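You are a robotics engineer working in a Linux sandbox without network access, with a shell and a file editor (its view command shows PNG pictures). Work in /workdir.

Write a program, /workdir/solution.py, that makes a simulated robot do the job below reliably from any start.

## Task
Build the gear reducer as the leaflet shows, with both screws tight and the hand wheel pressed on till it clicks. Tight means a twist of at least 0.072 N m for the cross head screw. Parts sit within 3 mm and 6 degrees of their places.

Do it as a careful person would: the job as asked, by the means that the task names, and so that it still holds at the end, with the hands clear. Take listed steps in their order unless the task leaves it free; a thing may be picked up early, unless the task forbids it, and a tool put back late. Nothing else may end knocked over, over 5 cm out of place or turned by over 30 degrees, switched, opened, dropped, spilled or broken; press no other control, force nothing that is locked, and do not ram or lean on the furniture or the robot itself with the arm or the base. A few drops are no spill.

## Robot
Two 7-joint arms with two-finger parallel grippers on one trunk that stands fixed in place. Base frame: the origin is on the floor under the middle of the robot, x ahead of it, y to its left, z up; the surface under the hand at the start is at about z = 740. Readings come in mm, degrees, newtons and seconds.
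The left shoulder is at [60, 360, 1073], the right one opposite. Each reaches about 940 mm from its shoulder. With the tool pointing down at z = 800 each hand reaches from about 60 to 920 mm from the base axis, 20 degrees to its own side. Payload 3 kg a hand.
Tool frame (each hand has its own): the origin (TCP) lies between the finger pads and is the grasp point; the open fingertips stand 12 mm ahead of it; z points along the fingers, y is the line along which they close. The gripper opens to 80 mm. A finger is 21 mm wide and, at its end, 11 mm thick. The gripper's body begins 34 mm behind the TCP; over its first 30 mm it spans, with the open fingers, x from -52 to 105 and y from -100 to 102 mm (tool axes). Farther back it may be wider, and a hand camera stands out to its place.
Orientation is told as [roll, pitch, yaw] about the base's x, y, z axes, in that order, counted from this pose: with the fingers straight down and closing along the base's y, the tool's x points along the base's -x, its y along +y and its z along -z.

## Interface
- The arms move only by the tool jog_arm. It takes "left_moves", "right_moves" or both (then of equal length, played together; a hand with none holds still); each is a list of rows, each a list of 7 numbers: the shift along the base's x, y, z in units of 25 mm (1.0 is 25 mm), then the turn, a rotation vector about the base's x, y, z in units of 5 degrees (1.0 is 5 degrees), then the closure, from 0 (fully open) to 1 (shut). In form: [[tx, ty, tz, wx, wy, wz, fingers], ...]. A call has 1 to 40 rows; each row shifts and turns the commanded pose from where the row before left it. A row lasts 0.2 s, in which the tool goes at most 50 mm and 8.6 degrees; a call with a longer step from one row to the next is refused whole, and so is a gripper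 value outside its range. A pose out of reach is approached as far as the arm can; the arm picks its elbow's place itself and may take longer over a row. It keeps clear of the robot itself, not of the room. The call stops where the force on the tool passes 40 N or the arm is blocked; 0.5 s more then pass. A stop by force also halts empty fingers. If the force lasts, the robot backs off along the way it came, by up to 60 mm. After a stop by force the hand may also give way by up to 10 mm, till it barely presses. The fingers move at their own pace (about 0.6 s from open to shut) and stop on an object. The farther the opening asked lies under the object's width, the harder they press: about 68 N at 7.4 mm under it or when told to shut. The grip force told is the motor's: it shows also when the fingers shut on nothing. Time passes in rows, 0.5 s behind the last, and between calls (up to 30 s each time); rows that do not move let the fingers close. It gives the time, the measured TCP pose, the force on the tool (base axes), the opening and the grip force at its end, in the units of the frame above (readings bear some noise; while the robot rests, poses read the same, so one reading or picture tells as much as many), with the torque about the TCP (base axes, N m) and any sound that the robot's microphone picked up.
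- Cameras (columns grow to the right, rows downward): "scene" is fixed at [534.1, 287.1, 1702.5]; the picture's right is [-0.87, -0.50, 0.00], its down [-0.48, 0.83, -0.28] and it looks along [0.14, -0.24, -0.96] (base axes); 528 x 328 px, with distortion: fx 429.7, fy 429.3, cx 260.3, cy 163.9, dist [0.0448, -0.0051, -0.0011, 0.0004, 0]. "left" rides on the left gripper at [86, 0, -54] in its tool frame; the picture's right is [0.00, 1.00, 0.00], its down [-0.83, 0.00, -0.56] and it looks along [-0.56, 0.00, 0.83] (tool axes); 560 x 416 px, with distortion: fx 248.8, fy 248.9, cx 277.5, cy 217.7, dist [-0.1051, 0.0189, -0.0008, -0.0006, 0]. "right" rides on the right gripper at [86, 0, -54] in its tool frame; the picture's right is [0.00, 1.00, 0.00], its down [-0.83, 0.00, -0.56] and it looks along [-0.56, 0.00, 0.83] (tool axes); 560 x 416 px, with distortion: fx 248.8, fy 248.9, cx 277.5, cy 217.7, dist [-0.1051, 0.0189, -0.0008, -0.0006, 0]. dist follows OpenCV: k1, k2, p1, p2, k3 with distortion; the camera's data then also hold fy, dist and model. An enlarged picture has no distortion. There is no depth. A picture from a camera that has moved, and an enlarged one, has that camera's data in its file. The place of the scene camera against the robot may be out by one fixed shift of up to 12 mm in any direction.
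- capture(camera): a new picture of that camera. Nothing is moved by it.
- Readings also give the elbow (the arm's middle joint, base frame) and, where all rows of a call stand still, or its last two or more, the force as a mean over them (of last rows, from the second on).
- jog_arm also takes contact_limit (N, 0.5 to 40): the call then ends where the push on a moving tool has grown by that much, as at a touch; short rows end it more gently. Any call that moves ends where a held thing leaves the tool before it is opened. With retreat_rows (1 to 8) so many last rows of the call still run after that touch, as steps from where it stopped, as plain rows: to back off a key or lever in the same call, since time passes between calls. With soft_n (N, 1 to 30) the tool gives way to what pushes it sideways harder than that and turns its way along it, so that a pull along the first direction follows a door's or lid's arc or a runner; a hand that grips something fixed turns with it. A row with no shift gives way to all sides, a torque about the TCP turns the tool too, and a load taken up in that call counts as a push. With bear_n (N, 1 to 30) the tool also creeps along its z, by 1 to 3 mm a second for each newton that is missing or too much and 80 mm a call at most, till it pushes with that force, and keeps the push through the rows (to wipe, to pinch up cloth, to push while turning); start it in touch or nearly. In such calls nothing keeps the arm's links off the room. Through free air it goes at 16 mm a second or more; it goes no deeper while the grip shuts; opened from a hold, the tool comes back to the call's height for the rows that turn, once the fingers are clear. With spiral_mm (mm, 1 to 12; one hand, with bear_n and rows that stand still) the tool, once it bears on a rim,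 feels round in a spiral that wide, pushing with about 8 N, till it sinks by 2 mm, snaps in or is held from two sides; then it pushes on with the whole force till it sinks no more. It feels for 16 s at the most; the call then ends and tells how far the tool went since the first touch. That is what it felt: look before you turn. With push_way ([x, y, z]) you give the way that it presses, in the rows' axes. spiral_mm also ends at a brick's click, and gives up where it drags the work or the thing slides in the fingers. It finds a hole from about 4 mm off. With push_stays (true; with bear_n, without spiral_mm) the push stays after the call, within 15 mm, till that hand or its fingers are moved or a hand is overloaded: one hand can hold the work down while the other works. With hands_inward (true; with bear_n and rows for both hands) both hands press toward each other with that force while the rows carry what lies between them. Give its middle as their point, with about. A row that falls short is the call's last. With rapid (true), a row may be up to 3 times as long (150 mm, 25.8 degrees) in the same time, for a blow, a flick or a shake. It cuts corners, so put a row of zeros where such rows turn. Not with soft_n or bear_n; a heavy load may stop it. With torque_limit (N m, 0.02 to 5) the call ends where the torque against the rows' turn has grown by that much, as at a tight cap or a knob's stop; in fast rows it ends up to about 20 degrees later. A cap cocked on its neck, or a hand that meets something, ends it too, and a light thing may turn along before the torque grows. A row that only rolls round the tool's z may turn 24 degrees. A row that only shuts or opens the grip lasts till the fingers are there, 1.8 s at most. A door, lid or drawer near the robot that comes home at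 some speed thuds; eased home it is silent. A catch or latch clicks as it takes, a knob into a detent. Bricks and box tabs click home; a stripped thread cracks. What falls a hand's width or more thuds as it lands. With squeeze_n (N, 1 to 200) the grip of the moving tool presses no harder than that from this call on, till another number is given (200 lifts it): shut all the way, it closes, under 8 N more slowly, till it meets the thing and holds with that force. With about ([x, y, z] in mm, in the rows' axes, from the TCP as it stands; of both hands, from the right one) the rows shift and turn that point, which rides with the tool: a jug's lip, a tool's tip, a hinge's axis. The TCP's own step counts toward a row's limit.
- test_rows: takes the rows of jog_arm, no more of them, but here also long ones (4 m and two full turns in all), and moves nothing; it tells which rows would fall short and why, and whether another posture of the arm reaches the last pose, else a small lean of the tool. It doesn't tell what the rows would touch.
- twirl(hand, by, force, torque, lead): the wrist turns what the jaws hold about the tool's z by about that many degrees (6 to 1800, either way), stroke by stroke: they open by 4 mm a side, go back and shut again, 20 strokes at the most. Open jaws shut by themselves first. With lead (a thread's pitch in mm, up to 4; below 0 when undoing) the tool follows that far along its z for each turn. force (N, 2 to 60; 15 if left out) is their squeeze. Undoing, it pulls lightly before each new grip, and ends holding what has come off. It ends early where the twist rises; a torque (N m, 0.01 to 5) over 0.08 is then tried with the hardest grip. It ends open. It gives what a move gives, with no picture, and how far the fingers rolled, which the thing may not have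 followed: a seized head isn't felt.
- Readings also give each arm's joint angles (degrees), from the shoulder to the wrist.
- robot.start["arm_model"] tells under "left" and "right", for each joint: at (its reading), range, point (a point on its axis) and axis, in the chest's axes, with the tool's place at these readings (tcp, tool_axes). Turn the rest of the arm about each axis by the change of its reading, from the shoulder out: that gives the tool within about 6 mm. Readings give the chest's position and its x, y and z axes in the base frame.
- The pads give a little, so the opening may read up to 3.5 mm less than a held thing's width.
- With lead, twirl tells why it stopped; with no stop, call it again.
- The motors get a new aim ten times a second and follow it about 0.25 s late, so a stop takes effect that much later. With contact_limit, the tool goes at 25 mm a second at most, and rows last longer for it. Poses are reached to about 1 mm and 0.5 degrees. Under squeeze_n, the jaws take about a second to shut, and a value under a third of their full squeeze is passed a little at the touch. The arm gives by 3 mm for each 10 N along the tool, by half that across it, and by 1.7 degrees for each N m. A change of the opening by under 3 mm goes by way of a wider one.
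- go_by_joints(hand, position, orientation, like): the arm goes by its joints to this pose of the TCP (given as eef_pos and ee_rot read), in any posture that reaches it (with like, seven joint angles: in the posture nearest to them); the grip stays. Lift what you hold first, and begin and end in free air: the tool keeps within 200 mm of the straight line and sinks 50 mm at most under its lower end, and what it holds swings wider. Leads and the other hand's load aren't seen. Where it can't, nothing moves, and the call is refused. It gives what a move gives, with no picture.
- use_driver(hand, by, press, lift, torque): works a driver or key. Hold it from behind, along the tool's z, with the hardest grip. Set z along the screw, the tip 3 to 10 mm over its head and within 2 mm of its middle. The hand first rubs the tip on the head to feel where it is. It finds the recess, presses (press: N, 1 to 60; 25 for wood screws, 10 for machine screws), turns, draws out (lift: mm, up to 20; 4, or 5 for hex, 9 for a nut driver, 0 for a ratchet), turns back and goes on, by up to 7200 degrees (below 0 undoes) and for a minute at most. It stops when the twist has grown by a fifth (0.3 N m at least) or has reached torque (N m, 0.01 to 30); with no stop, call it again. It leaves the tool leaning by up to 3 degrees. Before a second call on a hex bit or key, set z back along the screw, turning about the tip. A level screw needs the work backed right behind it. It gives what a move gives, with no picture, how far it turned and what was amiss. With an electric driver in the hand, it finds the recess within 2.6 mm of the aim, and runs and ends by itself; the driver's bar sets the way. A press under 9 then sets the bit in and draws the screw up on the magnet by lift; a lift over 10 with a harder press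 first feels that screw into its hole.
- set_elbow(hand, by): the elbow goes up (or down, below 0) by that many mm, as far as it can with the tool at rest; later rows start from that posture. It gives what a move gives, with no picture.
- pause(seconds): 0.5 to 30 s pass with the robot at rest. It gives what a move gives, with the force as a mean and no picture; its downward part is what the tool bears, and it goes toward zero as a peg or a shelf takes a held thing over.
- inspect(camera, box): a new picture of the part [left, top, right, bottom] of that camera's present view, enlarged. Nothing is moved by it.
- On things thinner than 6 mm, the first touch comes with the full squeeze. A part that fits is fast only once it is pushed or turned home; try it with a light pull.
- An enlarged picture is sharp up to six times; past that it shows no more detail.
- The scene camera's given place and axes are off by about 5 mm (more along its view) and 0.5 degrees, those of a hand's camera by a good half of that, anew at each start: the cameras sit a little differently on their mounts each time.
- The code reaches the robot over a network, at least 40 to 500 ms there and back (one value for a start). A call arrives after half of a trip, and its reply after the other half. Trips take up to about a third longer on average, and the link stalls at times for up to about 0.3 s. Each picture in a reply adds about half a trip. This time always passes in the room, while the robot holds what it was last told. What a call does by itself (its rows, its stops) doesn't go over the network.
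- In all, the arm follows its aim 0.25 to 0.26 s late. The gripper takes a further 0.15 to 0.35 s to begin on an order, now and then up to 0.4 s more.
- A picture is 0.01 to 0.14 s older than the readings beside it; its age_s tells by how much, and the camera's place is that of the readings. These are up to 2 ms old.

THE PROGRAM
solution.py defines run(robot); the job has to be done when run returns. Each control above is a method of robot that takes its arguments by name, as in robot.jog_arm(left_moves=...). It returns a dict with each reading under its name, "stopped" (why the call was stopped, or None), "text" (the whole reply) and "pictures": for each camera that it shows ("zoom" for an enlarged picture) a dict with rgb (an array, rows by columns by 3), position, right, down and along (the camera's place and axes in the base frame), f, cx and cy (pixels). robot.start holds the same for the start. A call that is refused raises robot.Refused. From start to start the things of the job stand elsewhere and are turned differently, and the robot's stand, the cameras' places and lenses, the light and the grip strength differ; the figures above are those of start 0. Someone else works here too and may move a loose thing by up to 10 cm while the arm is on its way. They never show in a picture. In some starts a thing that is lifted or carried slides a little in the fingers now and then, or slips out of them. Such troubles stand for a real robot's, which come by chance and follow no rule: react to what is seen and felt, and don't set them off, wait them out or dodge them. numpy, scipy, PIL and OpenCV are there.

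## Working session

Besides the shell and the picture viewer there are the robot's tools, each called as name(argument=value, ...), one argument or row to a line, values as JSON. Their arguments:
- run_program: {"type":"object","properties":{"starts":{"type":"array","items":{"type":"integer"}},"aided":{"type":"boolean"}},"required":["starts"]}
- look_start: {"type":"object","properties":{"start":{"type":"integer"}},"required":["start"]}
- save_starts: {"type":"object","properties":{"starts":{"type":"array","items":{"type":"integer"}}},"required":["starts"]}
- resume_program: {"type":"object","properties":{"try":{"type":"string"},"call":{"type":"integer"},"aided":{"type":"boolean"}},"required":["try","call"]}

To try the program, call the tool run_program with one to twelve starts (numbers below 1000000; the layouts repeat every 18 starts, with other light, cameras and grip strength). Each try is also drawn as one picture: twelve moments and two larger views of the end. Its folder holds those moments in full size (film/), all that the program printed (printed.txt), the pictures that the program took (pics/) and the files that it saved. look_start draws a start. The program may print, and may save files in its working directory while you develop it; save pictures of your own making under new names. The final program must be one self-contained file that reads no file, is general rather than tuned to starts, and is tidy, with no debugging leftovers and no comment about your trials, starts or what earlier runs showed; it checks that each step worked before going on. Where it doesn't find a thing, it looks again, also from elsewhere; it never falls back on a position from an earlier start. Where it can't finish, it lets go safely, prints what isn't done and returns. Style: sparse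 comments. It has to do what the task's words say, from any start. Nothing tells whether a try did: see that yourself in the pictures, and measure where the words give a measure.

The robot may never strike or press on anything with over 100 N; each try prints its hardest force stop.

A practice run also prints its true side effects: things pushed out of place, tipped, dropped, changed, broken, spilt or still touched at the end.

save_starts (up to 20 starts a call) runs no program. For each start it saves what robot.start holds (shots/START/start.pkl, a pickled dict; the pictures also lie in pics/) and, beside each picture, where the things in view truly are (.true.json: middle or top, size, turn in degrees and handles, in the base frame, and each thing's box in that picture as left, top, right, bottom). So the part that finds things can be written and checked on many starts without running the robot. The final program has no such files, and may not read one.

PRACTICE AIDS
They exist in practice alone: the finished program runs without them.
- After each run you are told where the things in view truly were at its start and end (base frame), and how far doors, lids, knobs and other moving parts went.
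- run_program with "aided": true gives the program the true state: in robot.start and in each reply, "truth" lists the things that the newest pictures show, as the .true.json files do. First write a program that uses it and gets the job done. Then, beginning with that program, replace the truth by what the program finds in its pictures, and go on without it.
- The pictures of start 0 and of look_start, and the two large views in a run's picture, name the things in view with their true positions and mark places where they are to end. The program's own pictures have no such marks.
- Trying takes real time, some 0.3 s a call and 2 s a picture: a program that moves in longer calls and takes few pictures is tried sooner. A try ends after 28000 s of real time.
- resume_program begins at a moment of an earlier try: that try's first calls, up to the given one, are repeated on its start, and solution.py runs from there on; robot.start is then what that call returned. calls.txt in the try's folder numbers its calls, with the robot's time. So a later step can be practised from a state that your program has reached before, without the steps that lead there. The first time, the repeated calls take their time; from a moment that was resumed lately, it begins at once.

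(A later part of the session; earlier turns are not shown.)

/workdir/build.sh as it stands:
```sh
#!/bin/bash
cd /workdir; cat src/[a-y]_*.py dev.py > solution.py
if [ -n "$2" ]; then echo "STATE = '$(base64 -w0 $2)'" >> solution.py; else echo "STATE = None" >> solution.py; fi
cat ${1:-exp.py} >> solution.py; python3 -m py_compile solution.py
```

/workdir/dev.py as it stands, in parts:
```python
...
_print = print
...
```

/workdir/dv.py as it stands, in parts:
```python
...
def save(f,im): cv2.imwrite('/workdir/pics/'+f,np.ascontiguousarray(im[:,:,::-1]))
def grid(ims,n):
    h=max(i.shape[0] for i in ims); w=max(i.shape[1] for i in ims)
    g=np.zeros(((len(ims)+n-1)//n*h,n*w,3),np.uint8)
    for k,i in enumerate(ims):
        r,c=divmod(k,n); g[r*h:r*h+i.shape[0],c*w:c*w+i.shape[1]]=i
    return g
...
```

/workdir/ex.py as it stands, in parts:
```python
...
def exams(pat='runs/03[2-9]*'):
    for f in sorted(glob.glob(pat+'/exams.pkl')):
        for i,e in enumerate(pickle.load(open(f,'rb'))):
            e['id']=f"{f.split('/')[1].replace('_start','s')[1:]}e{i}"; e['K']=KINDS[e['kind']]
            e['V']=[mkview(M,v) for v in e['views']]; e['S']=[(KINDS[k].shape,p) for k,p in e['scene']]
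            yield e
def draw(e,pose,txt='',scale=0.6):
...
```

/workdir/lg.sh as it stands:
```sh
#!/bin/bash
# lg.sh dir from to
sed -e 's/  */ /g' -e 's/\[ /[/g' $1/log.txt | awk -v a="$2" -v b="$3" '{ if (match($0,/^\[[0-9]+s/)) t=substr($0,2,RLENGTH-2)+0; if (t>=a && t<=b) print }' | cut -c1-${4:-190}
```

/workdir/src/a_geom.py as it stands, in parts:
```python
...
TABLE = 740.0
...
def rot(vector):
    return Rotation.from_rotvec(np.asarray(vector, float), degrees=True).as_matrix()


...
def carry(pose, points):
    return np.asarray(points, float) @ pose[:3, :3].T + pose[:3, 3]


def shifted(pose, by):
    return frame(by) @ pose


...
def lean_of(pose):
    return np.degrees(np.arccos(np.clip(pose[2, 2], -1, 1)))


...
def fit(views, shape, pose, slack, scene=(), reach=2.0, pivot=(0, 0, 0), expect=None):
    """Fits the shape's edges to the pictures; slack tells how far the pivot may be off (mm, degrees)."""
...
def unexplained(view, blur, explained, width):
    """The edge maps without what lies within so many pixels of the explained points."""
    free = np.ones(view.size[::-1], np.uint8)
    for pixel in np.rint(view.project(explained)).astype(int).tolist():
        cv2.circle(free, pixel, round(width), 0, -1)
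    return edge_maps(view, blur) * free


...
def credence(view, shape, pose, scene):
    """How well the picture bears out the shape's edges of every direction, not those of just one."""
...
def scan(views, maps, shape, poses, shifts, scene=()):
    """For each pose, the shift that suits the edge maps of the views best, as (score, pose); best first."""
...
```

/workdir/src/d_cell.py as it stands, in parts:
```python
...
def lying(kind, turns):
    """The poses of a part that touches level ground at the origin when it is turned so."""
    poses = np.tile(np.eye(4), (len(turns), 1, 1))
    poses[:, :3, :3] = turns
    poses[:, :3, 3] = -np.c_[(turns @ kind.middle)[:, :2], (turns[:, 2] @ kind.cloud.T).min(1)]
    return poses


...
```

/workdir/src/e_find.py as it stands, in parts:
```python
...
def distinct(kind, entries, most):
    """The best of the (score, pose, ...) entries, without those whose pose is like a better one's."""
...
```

```bash
cd /workdir && cat src/f_job.py dev.py exp0.py exp3.py
```

```text
# ---------------------------------------------------------------- the job

PROOF_TORQUE = 0.16
STROKE = 240


class Job:
    def __init__(self, robot):
        self.robot = robot
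        self.cell = Cell(robot)
        self.eyes = Eyes(self.cell)
        self.base = self.cell.base

    def steps(self):
        """The leaflet's steps, as (name, action, its arguments)."""
        *parts, wheel = kit = self.cell.kit
        one, other = self.cell.every(SCREW)
        return [("finding the parts", self.prepare),
                *[(f"making room for the {part.kind.name}", self.make_room, part) for part in kit
                  if part.kind not in (BUSH, SCREW, *SHAFTS)],
                *[(f"fitting the {part.kind.name}", self.build_in, part) for part in parts],
                ("starting the first screw", self.start_screw, one),
                ("tightening the second screw", self.tighten, other),
                ("tightening the first screw", self.tighten, one),
                ("pressing on the hand wheel", self.build_in, wheel)]

    def persist(self, action, *arguments):
        """Repeats an action after each mishap, from the state in which that left things, while there is hope."""
        mishaps = []
        while True:
            try:
                return action(*arguments)
            except (Trouble, self.robot.Refused) as trouble:
                mishaps.append(str(trouble))
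                for arm in self.cell.arms:
                    if arm.part is not None and not arm.loaded:
                        arm.part.last_seen, arm.part = arm.pose, None
                if len(mishaps) == 14 or mishaps[-5:].count(str(trouble)) == 5:
                    raise
                print(f"Trying again: {trouble}.")

    def prepare(self):
        for arm in self.cell.arms:
            if not arm.calibrate():
                arm.go(frame([600, 300 * arm.side, 1000], tool_turn(0, 10)))
                arm.calibrate()
        self.eyes.survey(list(self.cell.parts), least=3)

    def make_room(self, part):
        """Shifts the part now if the gear train, once it stands, would bar the hand from it."""
        self.eyes.find(part)
        if self.cell.holding(part) or (not part.handy and self.cell.plan(part, foresee=True)[0] > 25):
            self.shift(part)

    def build_in(self, part):
        self.eyes.find(part)
        if part.known and self.fell_home(part):
            return
        arm = self.cell.holding(part) or self.fetch(part)
        self.let_go(arm, self.insert(arm), self.base)
        lift = self.eyes.lift_of(arm, part, part.seat.entry)
        show_truth(self.cell, "reducer base", *[n for n, k in NAMES.items() if k is part.kind], last=part)
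        if lift is None or lift > 2.5:
            part.forget()
            raise Trouble(f"the {part.kind.name} is not seen in its place")
        if part.kind in SHAFTS:
            self.eyes.gauge(arm, part, range(-30, 30, 3))

    def fell_home(self, part):
        """Whether a part that was lost has turned up in its seat; it then stays there."""
        local = inv(self.base.pose) @ part.pose
        off = local[:3, 3] - part.seat.place
        if norm(off[:2]) > 3 or off[2] > 2.5 or lean_of(local) > 8 or (part.kind is BRIDGE and abs(yaw_of(local)) > 6):
            return False
        part.local, part.host = frame(part.seat.place, yaw_of(local)), self.base
        return True

    # ------------------------------------------------------------ taking up and setting down

    def fetch(self, part):
        """Takes the part up; till a hold suits both ends of its way, it is set down handier and more upright."""
        for _ in range(6):
            upright = lean_of(part.pose) < 2
            limit = np.inf if part.kind.rests[0] or (upright and part.handy) else 25
            if (upright or part.kind not in GEARS) and self.cell.plan(part)[0] < limit:
                return self.pick(part)
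            self.shift(part)
            self.eyes.find(part)
        raise Trouble(f"no hold brings the {part.kind.name} to its place")

    def shift(self, part):
        def effort(arm):
            cost, _, hold, grip = self.cell.plan(part, True, [arm])
            landings = [] if hold is None else self.cell.landings(arm, part, hold, grip, part.middle)
            return cost + landings[0][0] if landings else np.inf

        self.set_down(self.cell.holding(part) or self.pick(part, True, [min(self.cell.arms, key=effort)]))

    def pick(self, part, rough=False, arms=None):
        cell, kind = self.cell, part.kind
        for closely in (False, True):
            _, arm, hold, grip = cell.plan(part, rough, arms)
            if arm is None:
                part.forget()
                raise Trouble(f"there is no way to take the {kind.name}")
            arms, tool = [arm], part.pose @ hold
            # The hold counts as failed till the fingers have the part.
            part.failures.append(tool)
            arm.closure = 1 - (grip.width + 10) / 80
            cell.travel(arm, raised(tool, 45))
            if not closely:
                part.failures.pop()
                self.eyes.locate(arm, part)
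        note("pick", kind.name, arm.name, tool_heading(tool), tool_lean(tool), arm.spare_reach(tool), carry(inv(hold), grip.point), grip.point[2], lean_of(part.pose))
        arm.go(raised(tool, 16), pace=20)
        gap = lowest(tool, hand_boxes(grip.width + 10)) - TABLE
        if arm.touch(16 + (gap + 1.5) * (gap < 1.5), 5, 4):
            arm.move(raised(arm.pose, 0.6))
        if arm.pose[2, 3] > tool[2, 3] + 3.5:
            arm.move(raised(arm.pose, 30), pace=10)
            raise Trouble(f"the hand met something on its way to the {kind.name}")
        arm.shut(200)
        note("gripped", arm.opening, arm.reading("force"), arm.pose[2, 3] - tool[2, 3])
        part.forget()
        if not -4.5 < arm.opening - grip.width < 3:
            arm.open_to(max(arm.opening, grip.width) + 8)
            arm.move(raised(arm.pose, 30), pace=10)
            raise Trouble(f"the fingers missed the {kind.name}")
        part.failures.pop()
        arm.part, arm.hold, arm.grip, arm.tries = part, hold, grip, 0
        arm.go(raised(arm.pose, 22), pace=10)
        return arm

    def set_down(self, arm):
        cell, part = self.cell, arm.part

        def outlook(landing):
            cost, pose = landing[0], settled(part.kind, landing[1], 25)
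            ahead = cell.plan(part, pose=pose, foresee=True)[0]
            return cost + (ahead if ahead < 40 else min(ahead, 40 + min(cell.plan(part, True, pose=pose)[0], 200)))

        self.eyes.in_hand(arm)
        landings = cell.landings(arm, part, arm.hold, arm.grip, arm.pose[:3, 3])
        if not landings:
            raise Trouble(f"there is no room to set the {part.kind.name} down")
        cost, goal = min(landings[:4], key=outlook)
        note("set down", cost, goal[:3, 3], lean_of(goal))
        part.failures.append(goal @ arm.hold)
        cell.travel(arm, raised(goal @ arm.hold, 8))
        part.failures.pop()
        self.lower(arm)

    def lower(self, arm):
        """Lets the held part down where it is, till something bears it."""
        part = arm.part
        for _ in range(8):
            if arm.bear(3) > 1.5:
                break
        self.let_go(arm, arm.pose @ inv(arm.hold))
        if lean_of(part.pose) < 10 and part.kind.rests[0] == 0:
            part.pose = frame([*part.middle[:2], TABLE], yaw_of(part.pose))
        else:
            part.forget()
        part.handy = True

    def let_go(self, arm, local, host=None):
        part = arm.part
        arm.open_to(arm.grip.width + 6)
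        part.local, part.host, arm.part = local, host, None
        arm.move(raised(arm.pose, 6), raised(arm.pose, 45), pace=15)

    # ------------------------------------------------------------ putting in

    def insert(self, arm):
        """Brings the held part home; gives its pose on the base."""
        cell, eyes, base, part = self.cell, self.eyes, self.base, arm.part
        kind, seat = part.kind, part.seat
        choices = [seat.local @ frame(turn=turn) for turn in seat.turns]
        goals = [raised(base.pose @ local, seat.drop + 2) for local in choices]
        costs = cell.awkwardness(arm, part, arm.hold, arm.grip, goals)
        arm.tries += 1
        if costs.min() == np.inf or arm.tries > 3:
            self.set_down(arm)
            raise Trouble(f"the {kind.name} can't be brought home with this hold")
        local = choices[np.argmin(costs)]
        part.failures.append(base.pose @ local @ arm.hold)
        # From straight over the base, the bridge would hide it.
        hovers = [raised(base.pose @ frame([0, aside, 0]) @ local @ arm.hold, seat.entry + 10)
                  for aside in ((50, -50) if kind is BRIDGE else [0])]
        cell.travel(arm, max(hovers, key=arm.spare_reach))
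        if not eyes.in_hand(arm):
            raise Trouble(f"the {kind.name} does not sit in the fingers as it should")
        eyes.sight(arm, seat.place + min(seat.entry, 20) * UP * (kind is not BRIDGE), size=max(100, 0.9 * kind.size))
        if seat.mesh:
            eyes.gauge(arm, seat.mesh[0], np.arange(-6, 6.1, 1.5))
        goal = base.pose @ local @ arm.hold
        if kind is BRIDGE:
            arm.go(raised(goal, seat.entry + 10), pace=15)
        arm.go(raised(goal, seat.entry + 1.5), pace=4)
        if seat.mesh and self.sink(arm, goal, seat.entry, 16):
            arm.move(arm.pose @ inv(arm.hold) @ frame(turn=self.mesh_swing(local, *seat.mesh)) @ arm.hold, pace=4)
        home = self.click(arm, goal) if kind is WHEEL else self.sink(arm, raised(goal, seat.drop), seat.entry - seat.drop)
        arm.bear(1.5, 5)
        if home and kind is not WHEEL:
            eyes.in_hand(arm, 0.7)
        landed = inv(base.pose) @ arm.pose @ inv(arm.hold)
        note("landed", difference(landed, local))
        if not home or (kind is not WHEEL and (landed[2, 3] > local[2, 3] + seat.drop + 4.5 or lean_of(landed) > 15)):
            arm.move(raised(arm.pose, 8), pace=4)
            raise Trouble(f"the {kind.name} did not go home")
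        return frame(seat.place, yaw_of(local if kind is BRIDGE else landed))

    @staticmethod
    def mesh_swing(local, mate, mate_teeth, own_teeth):
        """How far a gear has to turn so that its teeth stand over the gaps of its mate."""
        way = np.degrees(np.arctan2(*(local - mate.local)[1::-1, 3]))
        shares = [(heading - yaw_of(pose)) * count / 360 - phase for heading, pose, (count, phase)
                  in ((way, mate.local, mate_teeth), (way + 180, local, own_teeth))]
        return wrap(sum(shares) - 0.5, 1) * 360 / own_teeth[0]

    def sink(self, arm, goal, rim, stop=0.0):
        """Lets the part slide down under a light push, past the rim to its seat or to that height over it."""
        def short():
            return arm.pose[2, 3] - goal[2, 3] - stop

        def glide():
            if stop:
                arm.move(raised(arm.pose, -short()), pace=4, contact_limit=6, soft_n=1)
            return stop and short() < 2

        if glide():
            return True
        for push, wiggle in ((5, 0), (6, 70), (10, 70)):
            for _ in range(6):
                felt = arm.bear(push, 8 if stop else 8 + int(max(0, short()) / 3), wiggle / max(arm.part.kind.radius, 14))
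                note("bear", push, difference(arm.pose, goal), arm.reading("force"))
                if felt > 0.6 * push or (stop and short() < 10):
                    break
            if push == 5 and short() + stop > rim - max(3.5, rim / 5):
                arm.bear(8, spiral=3)
                note("spiral", difference(arm.pose, goal), arm.reading("force"))
                continue
            if short() < 2.2 or (felt < 0.6 * push and glide()):
                break
        return short() < 3.2

    def click(self, arm, goal):
        """Presses the hand wheel on till it is heard to snap."""
        arm.heard = ""
        if self.sink(arm, raised(goal, 5), arm.part.seat.entry - 5):
            for push in (12, 20, 30):
                if "snap" in arm.heard or "click" in arm.heard:
                    break
                arm.bear(push)
                note("press", push, arm.heard, difference(arm.pose, goal), arm.reading("force"))
        return "snap" in arm.heard or "click" in arm.heard

    # ------------------------------------------------------------ the screws

    def start_screw(self, screw):
        """Turns a screw part of the way in, so that it holds the bridge but does not clamp it yet."""
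        if self.turn_screw(screw, 4)[1] > 2.4:
            raise Trouble("the screw does not take its thread")

    def tighten(self, screw):
        tight, lift = self.turn_screw(screw, 13)
        if not tight or lift > 1.4:
            raise Trouble("the screw is not tight")

    def turn_screw(self, screw, strokes):
        """Turns a screw with the fingers; tells whether it took the torque, and how high it still stands."""
        cell, base = self.cell, self.base
        if screw.host is not base:
            self.build_in(screw)
        self.eyes.find(screw)
        screw.local = frame(screw.seat.place - 3 * UP)
        arm = cell.handier(screw.middle)
        heading = arm.bearing(screw.pose) - 45 * arm.side + STROKE / 2
        arm.closure = 1 - 15 / 80
        cell.travel(arm, frame(screw.middle + 46 * UP, tool_turn(heading)))
        self.eyes.sight(arm, carry(screw.local, 12 * UP), [screw])
        arm.go(frame(screw.middle + 24 * UP, tool_turn(heading)), pace=10)
        firm, proofs = False, 0
        try:
            for count in range(1, strokes + 1):
                arm.swivel(wrap(heading - tool_heading(arm.pose) - STROKE / 2) + STROKE / 2, 8.4)
                stopped = self.stroke(arm, firm)
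                proofs = proofs + 1 if stopped and firm else 0
                if proofs == 2:
                    break
                firm = stopped or count >= 8
        finally:
            arm.open_to(15)
            arm.move(raised(arm.pose, 6), raised(arm.pose, 30), pace=15)
            lift = self.eyes.lift_of(arm, screw, 6)
            show_truth(self.cell, "reducer base", "cross head screw", last=screw)
            if lift is None:
                screw.forget()
                raise Trouble("the screw is not seen in its place")
        return proofs == 2, lift

    @staticmethod
    def stroke(arm, firm):
        """Turns the screw far with a light hold, or a little with a firm one; tells whether the twist stopped it."""
        rise, squeeze, angle, step, torque = (0.9, 60, 60, 3, PROOF_TORQUE) if firm else (1.8, 35, STROKE, 8, 0.13)
        # The fingertips feel for the bridge and rise off it, lest their rubbing pass for a tight screw.
        if not arm.touch(14, 3, 2):
            raise Trouble("the fingers do not find the bridge")
        arm.move(raised(arm.pose, rise))
        arm.shut(squeeze)
        if not 5 < arm.opening < 11 or norm(arm.reading("force")) > 15:
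            raise Trouble("the fingers have no proper hold of the screw")
        if not firm:
            arm.move(raised(arm.pose, -0.5))
        heading, before = tool_heading(arm.pose), arm.reading("force")  # dev
        arm.swivel(-angle, step, torque_limit=torque)
        note("stroke", "firm" if firm else "long", arm.opening, wrap(heading - tool_heading(arm.pose) - 120) + 120, arm.reading("torque"), arm.reading("force"), before)
        stopped = "torque" in (arm.reply["stopped"] or "")
        arm.open_to(15)
        arm.move(raised(arm.pose, 5))
        return stopped

    def finish(self):
        """Sets down whatever is held, and takes both hands away from the work."""
        for arm in self.cell.arms:
            for action in (self.set_down, self.lower, self.cell.park):
                try:
                    if arm.loaded or action == self.cell.park:
                        action(arm)
                except (Trouble, self.robot.Refused) as trouble:
                    print(f"While clearing away: {trouble}.")


def run(robot):
    job = Job(robot)
    steps = job.steps()
    try:
        while steps:
            note("=====", steps[0][0])
            job.persist(*steps[0][1:])
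            steps.pop(0)
        print("The reducer is built.")
    except (Trouble, robot.Refused) as trouble:
        print(f"Stopped, since {trouble}. Not done: {', '.join(step[0] for step in steps)}.")
    finally:
        job.finish()


# ---- dev hooks
import pickle, time, os
np.set_printoptions(precision=2, suppress=True, linewidth=200)
NOTES = []
def log(*a):
    with open("log.txt", "a") as f: f.write(" ".join(map(str, a)) + "\n")
_print = print
def print(*a):
    _print(f"[{CLOCK[0]:.0f}s]", *a); log("!!!!!", *a)
CLOCK = [0.0]
def note(*args, view=None, items=(), scene=()):
    txt = " ".join(f"{a:.2f}" if isinstance(a, (float, np.floating)) else str(a) for a in args)
    tag = ""
    if args[0] == "pick": LAST[0] = args[1]
    if view is not None:
        tag = f"n{len(NOTES):03d}"
        NOTES.append(dict(txt=txt, rgb=view.rgb, f=view.f, centre=view.centre, pose=view.pose, poses=[p for _, p in items]))
        im = view.rgb.copy()
        for shape, pose in items:
            p, _ = outline(view, shape, pose, scene)
            for u, v in view.project(carry(pose, p)):
                cv2.circle(im, (int(round(u * 16)), int(round(v * 16))), 9, (255, 0, 255), -1, cv2.LINE_AA, 4)
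        cv2.putText(im, txt[:60], (3, 405), 0, 0.45, (255, 255, 0), 1)
        cv2.imwrite(f"{tag}.jpg", im[:, :, ::-1])
    log(f"[{CLOCK[0]:.0f}s #{CALLS[0]}] {tag} {txt}")
EXAMS = []; STRAY = [None]; TABLECOL = {}; OVERS = []
_ov_init = Overview.__init__
def _ov(self, arm):
    _ov_init(self, arm); self.arm = dict(tool=arm.pose, opening=arm.opening)
    if hasattr(arm, "name"): TABLECOL[arm.name] = np.median(self.view.tone[self.bare & self.valid], 0)
Overview.__init__ = _ov
def keep_examine(cell, kind, views, point, top, found, scene, hunches):
    found = Fit(found[0][1], found[0][0], 0) if found else None
    tr = [t for t in TRUTH.get("now", []) if NAMES.get(t["name"]) is kind and norm(np.subtract(t["centre"], point)[:2]) < 70]
    EXAMS.append(dict(kind=kind.name, views=[dict(rgb=v.rgb, f=v.f, centre=v.centre, pose=v.pose) for v in views], point=point, top=top,
                      scene=[(p.kind.name, p.pose) for p in cell.parts if p.known and any(p.kind.shape is s and np.allclose(p.pose, q) for s, q in scene)],
                      found=found and found.pose, truth=tr, note=len(NOTES), hunches=hunches, stray=STRAY[0], table=TABLECOL.get(max(cell.arms, key=lambda a: a.pose[0, 3]).name)))
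    for v in views:
        note("examine", len(EXAMS) - 1, kind.name, *([found.support, carry(found.pose, kind.middle), lean_of(found.pose)] if found else ["-", point]), view=v,
             items=[(kind.shape, found.pose)] if found else [], scene=scene)
    log("      truth", [(t["centre"], t["yaw"], t["tilt"]) for t in tr])
JOB = []; DROPS = {}; RNG = [None]
_job_init = Job.__init__
def _init(self, robot):
    _job_init(self, robot); JOB.append(self)
Job.__init__ = _init
def inject(f, k):
    """opens the fingers in mid carry"""
    if not JOB or not DROPS or set(k) - {"left_moves", "right_moves"}: return None
    key = next(iter(k)); arm = JOB[0].cell.arms[key[0] == "r"]; rows = k[key]
    if arm.part is None or rows[0][6] != 1.0: return None
    i = JOB[0].cell.kit.index(arm.part)
    if i not in DROPS: return None
    moving = [n for n, r in enumerate(rows) if norm(r[:6]) > 0.01]
    if DROPS[i] >= len(moving):
        DROPS[i] -= len(moving); return None
    n = moving[DROPS.pop(i)]
    wide = 1 - (arm.grip.width + 5) / 80
    if n: f(**{key: rows[:n]})
    f(**{key: [[*(np.array(r[:6]) * 0.5).tolist(), wide] for r in rows[n:n + 2]]})
    r = f(**{key: [[0, 0, 0.3, 0, 0, 0, wide]] * 2 + [[0, 0, 0, 0, 0, 0, 1.0]] * 5})
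    r["stopped"] = "injected: the held thing left the tool"
    return r
CALLS = [0]; LAST = [None]; SEEN = set()
TRUTH = {}
class Spy:
    def __init__(self, robot):
        self._r = robot; self.start = robot.start; self.Refused = robot.Refused
    def __getattr__(self, name):
        f = getattr(self._r, name)
        def call(**k):
            r = (inject(f, k) if name == 'jog_arm' else None) or f(**k); CALLS[0] += 1
            CLOCK[0] = r.get("time", CLOCK[0])
            if "truth" in r: TRUTH["now"] = r["truth"]
            if name not in ("inspect", "capture"):
                extra = [l for l in r["text"].split("\n") if not ("so far" in l and (l in SEEN or SEEN.add(l))) and not l.startswith(("time", "left_", "right_", "chest", "left joints", "right joints"))]
                if extra: log(f"   <{name} #{CALLS[0]}>", " | ".join(extra)[:400])
                if r.get("stopped"):
                    h = "left" if "left_moves" in k or k.get("hand") == "left" else "right"
                    log("      at", r[h + "_eef_pos"], r[h + "_ee_rot"], "F", r[h + "_force"], "T", r[h + "_torque"], r[h + "_opening"])
                    if "left the tool" in r["stopped"]:
                        _print(f"[{CLOCK[0]:.0f}s] SLIP", LAST[0], r[h + "_eef_pos"])
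            return r
        return call
def truth(name):
    return [(t["centre"], t["yaw"], t["tilt"]) for t in TRUTH.get("now", []) if t["name"] == name]
def dump():
    pickle.dump(NOTES, open("notes.pkl", "wb")); pickle.dump(EXAMS, open("exams.pkl", "wb")); pickle.dump(OVERS, open("overs.pkl", "wb"))
NAMES = {"reducer base": BASE, "flanged bush": BUSH, "input shaft": INPUT_SHAFT, "short shaft": SHORT_SHAFT, "pinion gear": PINION,
         "double gear": DOUBLE_GEAR, "gear spacer": SPACER, "output gear": OUTPUT_GEAR, "bearing bridge": BRIDGE, "hand wheel": WHEEL}
NAMES["cross head screw"] = SCREW
def show_truth(cell, *names, last=None):
    for t in TRUTH.get("now", []):
        if t["name"] in names and (t["name"] == "reducer base" or norm(np.subtract(t["centre"], last.middle)[:2]) < 15):
            log("      truth", t["name"], t["centre"], "foot/top", t["foot_top_z"], "yaw", t["yaw"], "tilt", t["tilt"])
_run = run
def run(robot):
    try:
        _run(Spy(robot))
    finally:
        dump()

_run0 = _run
def _run(robot):
    seed = int(abs(robot.start["right_eef_pos"][0] * 1000 + robot.start["left_eef_pos"][1] * 37)) % 100003
    rng = np.random.default_rng(seed + SALT)
    for i in rng.choice(14, NDROPS, replace=False, p=np.array([1, .7, .7, 1, 1, 1, 1, 1, 1, 1, 1, 1, 1, 1]) / 13.4):
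        DROPS[int(i)] = int(rng.integers(4, 40))
    print("drops", DROPS)
    _run0(robot)
SALT, NDROPS = 0, 5
```

```bash
cd /workdir && ls -d runs/035* && cat ex.py t29.py && ./lg.sh runs/035*304* 780 1100 200 | head -80
```

```text
runs/035_start300
runs/035_start301
runs/035_start302
runs/035_start303
runs/035_start304
runs/035_start305
from sv import *
import solution as M
from solution import *
import time
M.note=lambda *a,**k:0
KINDS={k.name:k for k in vars(M).values() if isinstance(k,Kind)}
def exams(pat='runs/03[2-9]*'):
    for f in sorted(glob.glob(pat+'/exams.pkl')):
        for i,e in enumerate(pickle.load(open(f,'rb'))):
            e['id']=f"{f.split('/')[1].replace('_start','s')[1:]}e{i}"; e['K']=KINDS[e['kind']]
            e['V']=[mkview(M,v) for v in e['views']]; e['S']=[(KINDS[k].shape,p) for k,p in e['scene']]
            yield e
def draw(e,pose,txt='',scale=0.6):
    ims=[]
    for v in e['V']:
        im=v.rgb.copy()
        if pose is not None:
            p,_=outline(v,e['K'].shape,pose,e['S'])
            for u,w in v.project(carry(pose,p)): cv2.circle(im,(int(u*16),int(w*16)),12,(255,0,255),-1,cv2.LINE_AA,4)
        ims.append(im)
    im=cv2.resize(np.hstack(ims),None,fx=scale,fy=scale,interpolation=cv2.INTER_AREA)
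    cv2.putText(im,e['id']+' '+txt,(3,14),0,0.45,(255,255,0),1); return im
if __name__=='__main__':
    ims=[draw(e,e['found'],e['kind'],0.66) for e in exams() if e['id'] in sys.argv[1:]]
    save('a.png',grid(ims,2))
from cases import *
LOG=[]; M.note=lambda *a,**k:LOG.append(a)
only=sys.argv[2:]
for n,c in enumerate(cases()):
    if c['true'] is None or (only and not any(o==c['id'] or o==c['kind'] for o in only)) or (int(sys.argv[1])<2 and n%2!=int(sys.argv[1])): continue
    K=c['K']; t0=time.time(); LOG.clear(); F=make_out(K,c['V'],guesses(c),c['S']); t1=time.time()
    if F and F[0][0]<0.6 or not F: F=make_out(K,c['V'],variants(K,F[0][1] if F else guesses(c)[0]),c['S'])
    f=F[0][1] if F else None; p,t=c['true']
    ok=F and norm(carry(f,K.middle)-p)<5 and abs(lean_of(f)-t)<10
    M._print(c['id'],'ok ' if ok else 'BAD',K.name,round(t),F and ((carry(f,K.middle)-p).round(1).tolist(),round(lean_of(f))),*[l[-1] for l in LOG],f'{t1-t0:.0f}+{time.time()-t1:.0f}s',flush=True)
[800s #337] made out screw []
[800s #337] n115 examine 10 screw - [714.83 15.76 755. ]
[800s #337] n116 examine 10 screw - [714.83 15.76 755. ]
 truth []
[824s #339] suspect screw 2.14 2.45 0.99 0.00 [691.48 114.81 742.25]
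[824s #339] suspect screw 2.63 3.45 0.99 0.00 [710.26 -19.89 742.25]
[824s #339] suspect screw 2.61 0.25 0.96 0.00 [716.57 108.14 742.25]
[824s #339] suspect screw 0.28 0.78 1.00 0.99 [788.76 110.09 742.25]
[824s #339] suspect screw 2.97 0.32 0.96 0.00 [1062.38 219.59 742.25]
[830s #343] made out screw []
[830s #343] n117 examine 11 screw - [716.57 108.14 755. ]
[830s #343] n118 examine 11 screw - [716.57 108.14 755. ]
 truth [([696.0, 123.0, 806.0], -100.0, 0)]
[860s #346] suspect screw 2.97 1.28 0.00 0.98 [661.78 -356.85 742.25]
[860s #346] suspect screw 3.05 4.22 0.73 0.90 [710.79 -321.1 742.25]
[860s #346] suspect screw 1.53 1.32 0.98 0.00 [693.98 125.95 742.25]
[860s #346] suspect screw 3.08 5.31 0.99 0.00 [711.66 -31.45 742.25]
[860s #346] suspect screw 0.76 0.69 0.75 1.00 [787.32 110.98 742.25]
[860s #346] suspect screw 2.65 0.39 1.00 0.00 [1055.81 63. 742.25]
[871s #351] made out screw []
[871s #351] n119 examine 12 screw - [853.31 218.99 755. ]
[871s #351] n120 examine 12 screw - [853.31 218.99 755. ]
 truth []
[886s #355] made out screw []
[886s #355] n121 examine 13 screw - [833.6 269.26 755. ]
[886s #355] n122 examine 13 screw - [833.6 269.26 755. ]
 truth []
[900s #359] made out screw []
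[900s #359] n123 examine 14 screw - [813.89 319.54 755. ]
[900s #359] n124 examine 14 screw - [813.89 319.54 755. ]
 truth []
[914s #363] made out screw [(0.6, 0.31, 153)]
[914s #363] n125 examine 15 screw 0.31 [806.16 334.91 760.07] 152.94
[914s #363] n126 examine 15 screw 0.31 [806.16 334.91 760.07] 152.94
 truth []
[930s #367] made out screw []
[930s #367] n127 examine 16 screw - [806.16 334.91 760.07]
[930s #367] n128 examine 16 screw - [806.16 334.91 760.07]
 truth []
[944s #371] suspect screw 3.04 5.16 0.99 0.00 [731.14 -34.79 742.25]
[944s #371] suspect screw 2.91 0.32 0.00 1.00 [759.28 8.54 742.25]
[944s #371] suspect screw 1.03 0.65 0.61 1.00 [787.66 109.97 742.25]
[952s #374] suspect screw 2.04 0.73 0.00 1.00 [695.96 141.61 742.25]
[952s #374] suspect screw 3.12 0.16 1.00 0.00 [685.81 54.04 742.25]
[952s #374] suspect screw 2.22 0.40 0.96 0.00 [685.91 96.48 742.25]
[952s #374] suspect screw 2.68 0.28 0.98 0.00 [693.42 -6.8 742.25]
[952s #374] suspect screw 2.64 4.26 0.98 0.00 [715.24 109.27 742.25]
[952s #374] suspect screw 2.37 2.08 0.00 1.00 [749.27 68.45 742.25]
[952s #374] suspect screw 0.49 0.79 0.84 1.00 [788.52 108.93 742.25]
[958s #378] made out screw []
[958s #378] n129 examine 17 screw - [685.91 96.48 755. ]
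[958s #378] n130 examine 17 screw - [685.91 96.48 755. ]
 truth [([696.0, 123.0, 806.0], -100.0, 0)]
[988s #381] suspect screw 2.92 3.52 0.65 0.95 [728.8 -318.81 742.25]
[988s #381] suspect screw 1.64 0.72 1.00 0.00 [703.98 8.15 742.25]
[988s #381] suspect screw 2.78 0.23 1.00 0.00 [701.6 25.98 742.25]
[988s #381] suspect screw 2.11 0.40 1.00 0.00 [701.94 134.19 742.25]
[988s #381] suspect screw 2.72 3.78 0.99 0.00 [731.76 -30. 742.25]
[988s #381] suspect screw 2.58 0.11 1.00 0.67 [796.94 116.23 742.25]
[996s #384] suspect screw 1.79 0.94 0.00 1.00 [693.72 139.56 742.25]
[996s #384] suspect screw 1.53 1.19 0.93 0.00 [681.55 102.84 742.25]
[996s #384] suspect screw 1.33 0.90 0.98 0.00 [706.12 107.89 742.25]
[996s #384] suspect screw 2.53 0.40 0.00 1.00 [750.87 82.04 742.25]
[996s #384] suspect screw 1.04 0.52 0.76 1.00 [788.88 106.75 742.25]
[996s #384] suspect screw 2.32 0.64 0.28 0.96 [1018.19 285.61 742.25]
[1002s #387] suspect screw 2.80 1.01 0.00 0.99 [564.42 -355.44 742.25]
[1002s #387] suspect screw 2.24 1.35 0.00 1.00 [725.27 -55.92 742.25]
[1002s #387] suspect screw 2.89 4.55 0.98 0.00 [729.85 -18.83 742.25]
[1002s #387] suspect screw 1.27 0.56 0.55 1.00 [788.83 107.17 742.25]
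[1002s #387] suspect screw 3.14 6.01 0.42 0.98 [963.62 87.13 742.25]
[1002s #387] suspect screw 2.77 0.60 0.08 0.96 [1009.76 -133.03 742.25]
[1002s #387] suspect screw 2.04 0.95 0.33 0.95 [1050.73 -144.35 742.25]
[1007s #391] made out screw []
[1007s #391] n131 examine 18 screw - [725.27 -55.92 755. ]
[1007s #391] n132 examine 18 screw - [725.27 -55.92 755. ]
 truth []
!!!!! Trying again: the screw is nowhere to be seen.
[1039s #394] suspect screw 1.69 0.64 1.00 0.00 [684.5 128.51 742.25]
[1039s #394] suspect screw 2.93 0.18 1.00 0.00 [689.82 119.26 742.25]
[1039s #394] suspect screw 2.77 0.21 1.00 0.00 [694.02 134.67 742.25]
```

```bash
cd /workdir && ./lg.sh runs/035*304* 690 790 200 | grep -v suspect | head -50; export OMP_NUM_THREADS=1; python3 ex.py 35s304e1 35s304e2 35s304e3 35s304e4 35s304e5 35s304e6
```

```text
[690s #309] made out screw [(1.31, 0.38, 157)]
[690s #309] n103 examine 4 screw 0.38 [786.86 112.55 746.63] 156.82
[690s #309] n104 examine 4 screw 0.38 [786.86 112.55 746.63] 156.82
 truth [([789.0, 109.0, 743.0], -112.0, 78)]
[700s #313] made out screw [(1.38, 0.4, 143), (1.14, 0.33, 157)]
[700s #313] n105 examine 5 screw 0.40 [782.08 114.13 750.8 ] 142.92
[700s #313] n106 examine 5 screw 0.40 [782.08 114.13 750.8 ] 142.92
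 truth [([789.0, 109.0, 743.0], -112.0, 78)]
[709s #317] made out screw []
[709s #317] n107 examine 6 screw - [786.44 110.61 751.83]
[709s #317] n108 examine 6 screw - [786.44 110.61 751.83]
 truth [([789.0, 109.0, 743.0], -112.0, 78)]
[723s #322] made out screw []
[723s #322] n109 examine 7 screw - [709.46 -39.58 755. ]
[723s #322] n110 examine 7 screw - [709.46 -39.58 755. ]
 truth []
[751s #327] made out screw []
[751s #327] n111 examine 8 screw - [689.15 124.72 755. ]
[751s #327] n112 examine 8 screw - [689.15 124.72 755. ]
 truth [([696.0, 123.0, 806.0], -100.0, 0)]
[776s #333] made out screw []
[776s #333] n113 examine 9 screw - [705.93 69.02 755. ]
[776s #333] n114 examine 9 screw - [705.93 69.02 755. ]
 truth [([696.0, 123.0, 806.0], -100.0, 0)]
```

View /workdir/pics/a.png

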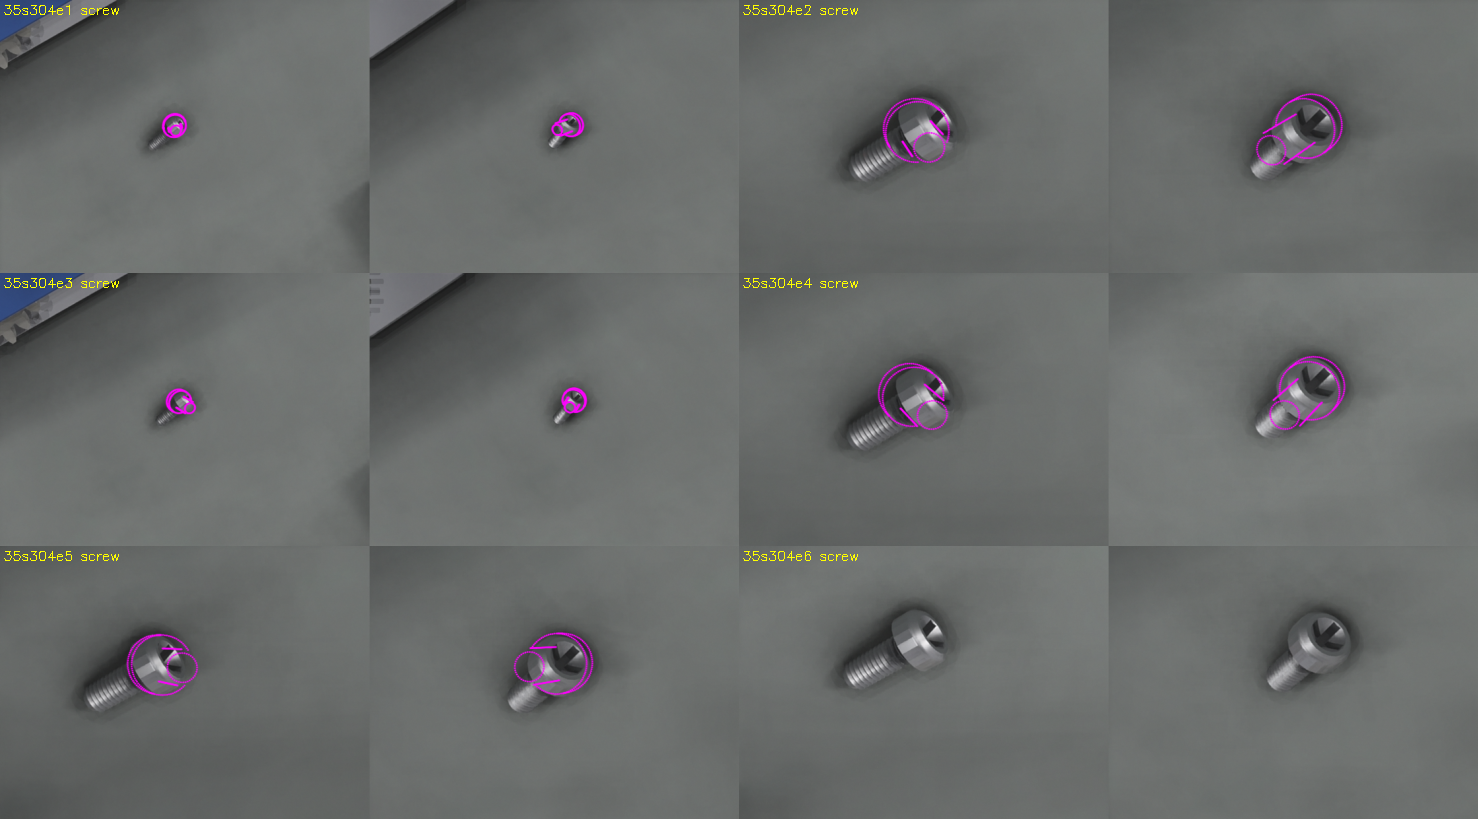

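```bash
cd /workdir && export OMP_NUM_THREADS=1 && ./build.sh exp0.py && cat > t41.py <<'E'
from ex import *
ims=[]
for e in exams('runs/035*304*'):
    if e['id'][-2:] not in ('e1','e2','e3','e4','e5','e6') or len(e['id'])!=8: continue
    K=e['K']; V=e['V']; S=e['S']
    pt=np.array([789,109,755.])
    turns=[rot([0,0,w])@rot([0,80,0]) for w in range(0,360,10)]
    scale=V[0].scale(pt)
    maps=[unexplained(v,max(0.8,0.7*K.grain*scale),np.zeros((0,3)),scale) for v in V]
    steps=np.arange(-12,13,K.grain)
    R=scan(V,maps,K.sketch,shifted(lying(K,np.array(turns)),[*pt[:2],TABLE]),np.array(list(itertools.product(steps,steps,[0]))))
    M._print(e['id'],[(round(s,2),carry(p,K.middle).round(1).tolist(),round(np.degrees(np.arctan2(p[1,2],p[0,2])))) for s,p in distinct(K,R,4)])
    for s,pose in distinct(K,R,2):
        p0=pose
        pose = fit(V, K.sketch, pose, [4, 4, 4, 12, 12, 12], S, 2 * K.grain, K.middle).pose
        pose = fit(V, K.shape, pose, [4, 4, 4, 10, 10, 10], S, 2.0, K.middle).pose
        fits = [fit([v], K.shape, pose, [3, 3, 3, 2, 2, 2], S, 1.5, K.middle) for v in V]
        b=[credence(v,K.shape,f.pose,S) for v,f in zip(V,fits)]
        M._print('   ',carry(pose,K.middle).round(1),round(lean_of(pose)),np.round(b,2),[round(f.support,2) for f in fits])
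        if p0 is R[0][1]: ims+= [draw(e,p0,'guess',0.66),draw(e,pose,'fit',0.66)]
save('a.png',grid(ims,2))
E
python3 t41.py
```

```text
35s304e1 [(0.23, [797.9, 105.3, 743.7], -160), (0.23, [785.3, 110.4, 743.7], 20), (0.21, [792.0, 106.2, 743.7], 130), (0.18, [792.0, 107.8, 743.7], -130)]
    [797.5 106.2 745.7] 101 [0.15 0.12] [np.float64(0.39), np.float64(0.3)]
    [786.7 111.  739.4] 79 [0.22 0.22] [np.float64(0.41), np.float64(0.47)]
35s304e2 [(0.29, [790.4, 108.7, 743.7], 130), (0.21, [796.2, 107.0, 743.7], -160), (0.18, [786.2, 106.2, 743.7], 100), (0.17, [792.9, 113.7, 743.7], -170)]
    [791.1 108.2 743.9] 86 [0.18 0.29] [np.float64(0.41), np.float64(0.4)]
    [795.9 107.8 744.5] 95 [0.22 0.17] [np.float64(0.4), np.float64(0.35)]
35s304e3 [(0.21, [798.7, 106.2, 743.7], -160), (0.2, [790.4, 109.5, 743.7], 130), (0.19, [787.0, 112.9, 743.7], 20), (0.19, [791.2, 103.7, 743.7], 110)]
    [798.8 105.8 743.1] 82 [0.26 0.24] [np.float64(0.41), np.float64(0.41)]
    [791.4 109.  743.9] 80 [0.41 0.29] [np.float64(0.65), np.float64(0.51)]
35s304e4 [(0.27, [791.2, 109.5, 743.7], 120), (0.21, [792.0, 112.0, 743.7], 150), (0.19, [787.0, 108.7, 743.7], 110), (0.19, [798.7, 107.0, 743.7], -160)]
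    [790.9 109.  742.9] 78 [0.48 0.33] [np.float64(0.65), np.float64(0.48)]
    [792.3 109.8 744.4] 90 [0.2  0.25] [np.float64(0.4), np.float64(0.4)]
35s304e5 [(0.31, [790.4, 108.7, 743.7], 120), (0.22, [792.0, 112.0, 743.7], 160), (0.2, [796.2, 107.8, 743.7], -160), (0.19, [786.2, 107.0, 743.7], 100)]
    [790.2 107.9 745.1] 89 [0.28 0.27] [np.float64(0.49), np.float64(0.44)]
    [793.3 111.  744.4] 96 [0.17 0.23] [np.float64(0.37), np.float64(0.38)]
35s304e6 [(0.27, [790.4, 110.4, 743.7], 140), (0.2, [797.0, 107.0, 743.7], -160), (0.18, [791.2, 113.7, 743.7], 180), (0.18, [785.3, 110.4, 743.7], 90)]
    [789.3 108.4 743.5] 84 [0.27 0.46] [np.float64(0.45), np.float64(0.6)]
    [797.  105.9 746.3] 103 [0.17 0.07] [np.float64(0.31), np.float64(0.23)]
```

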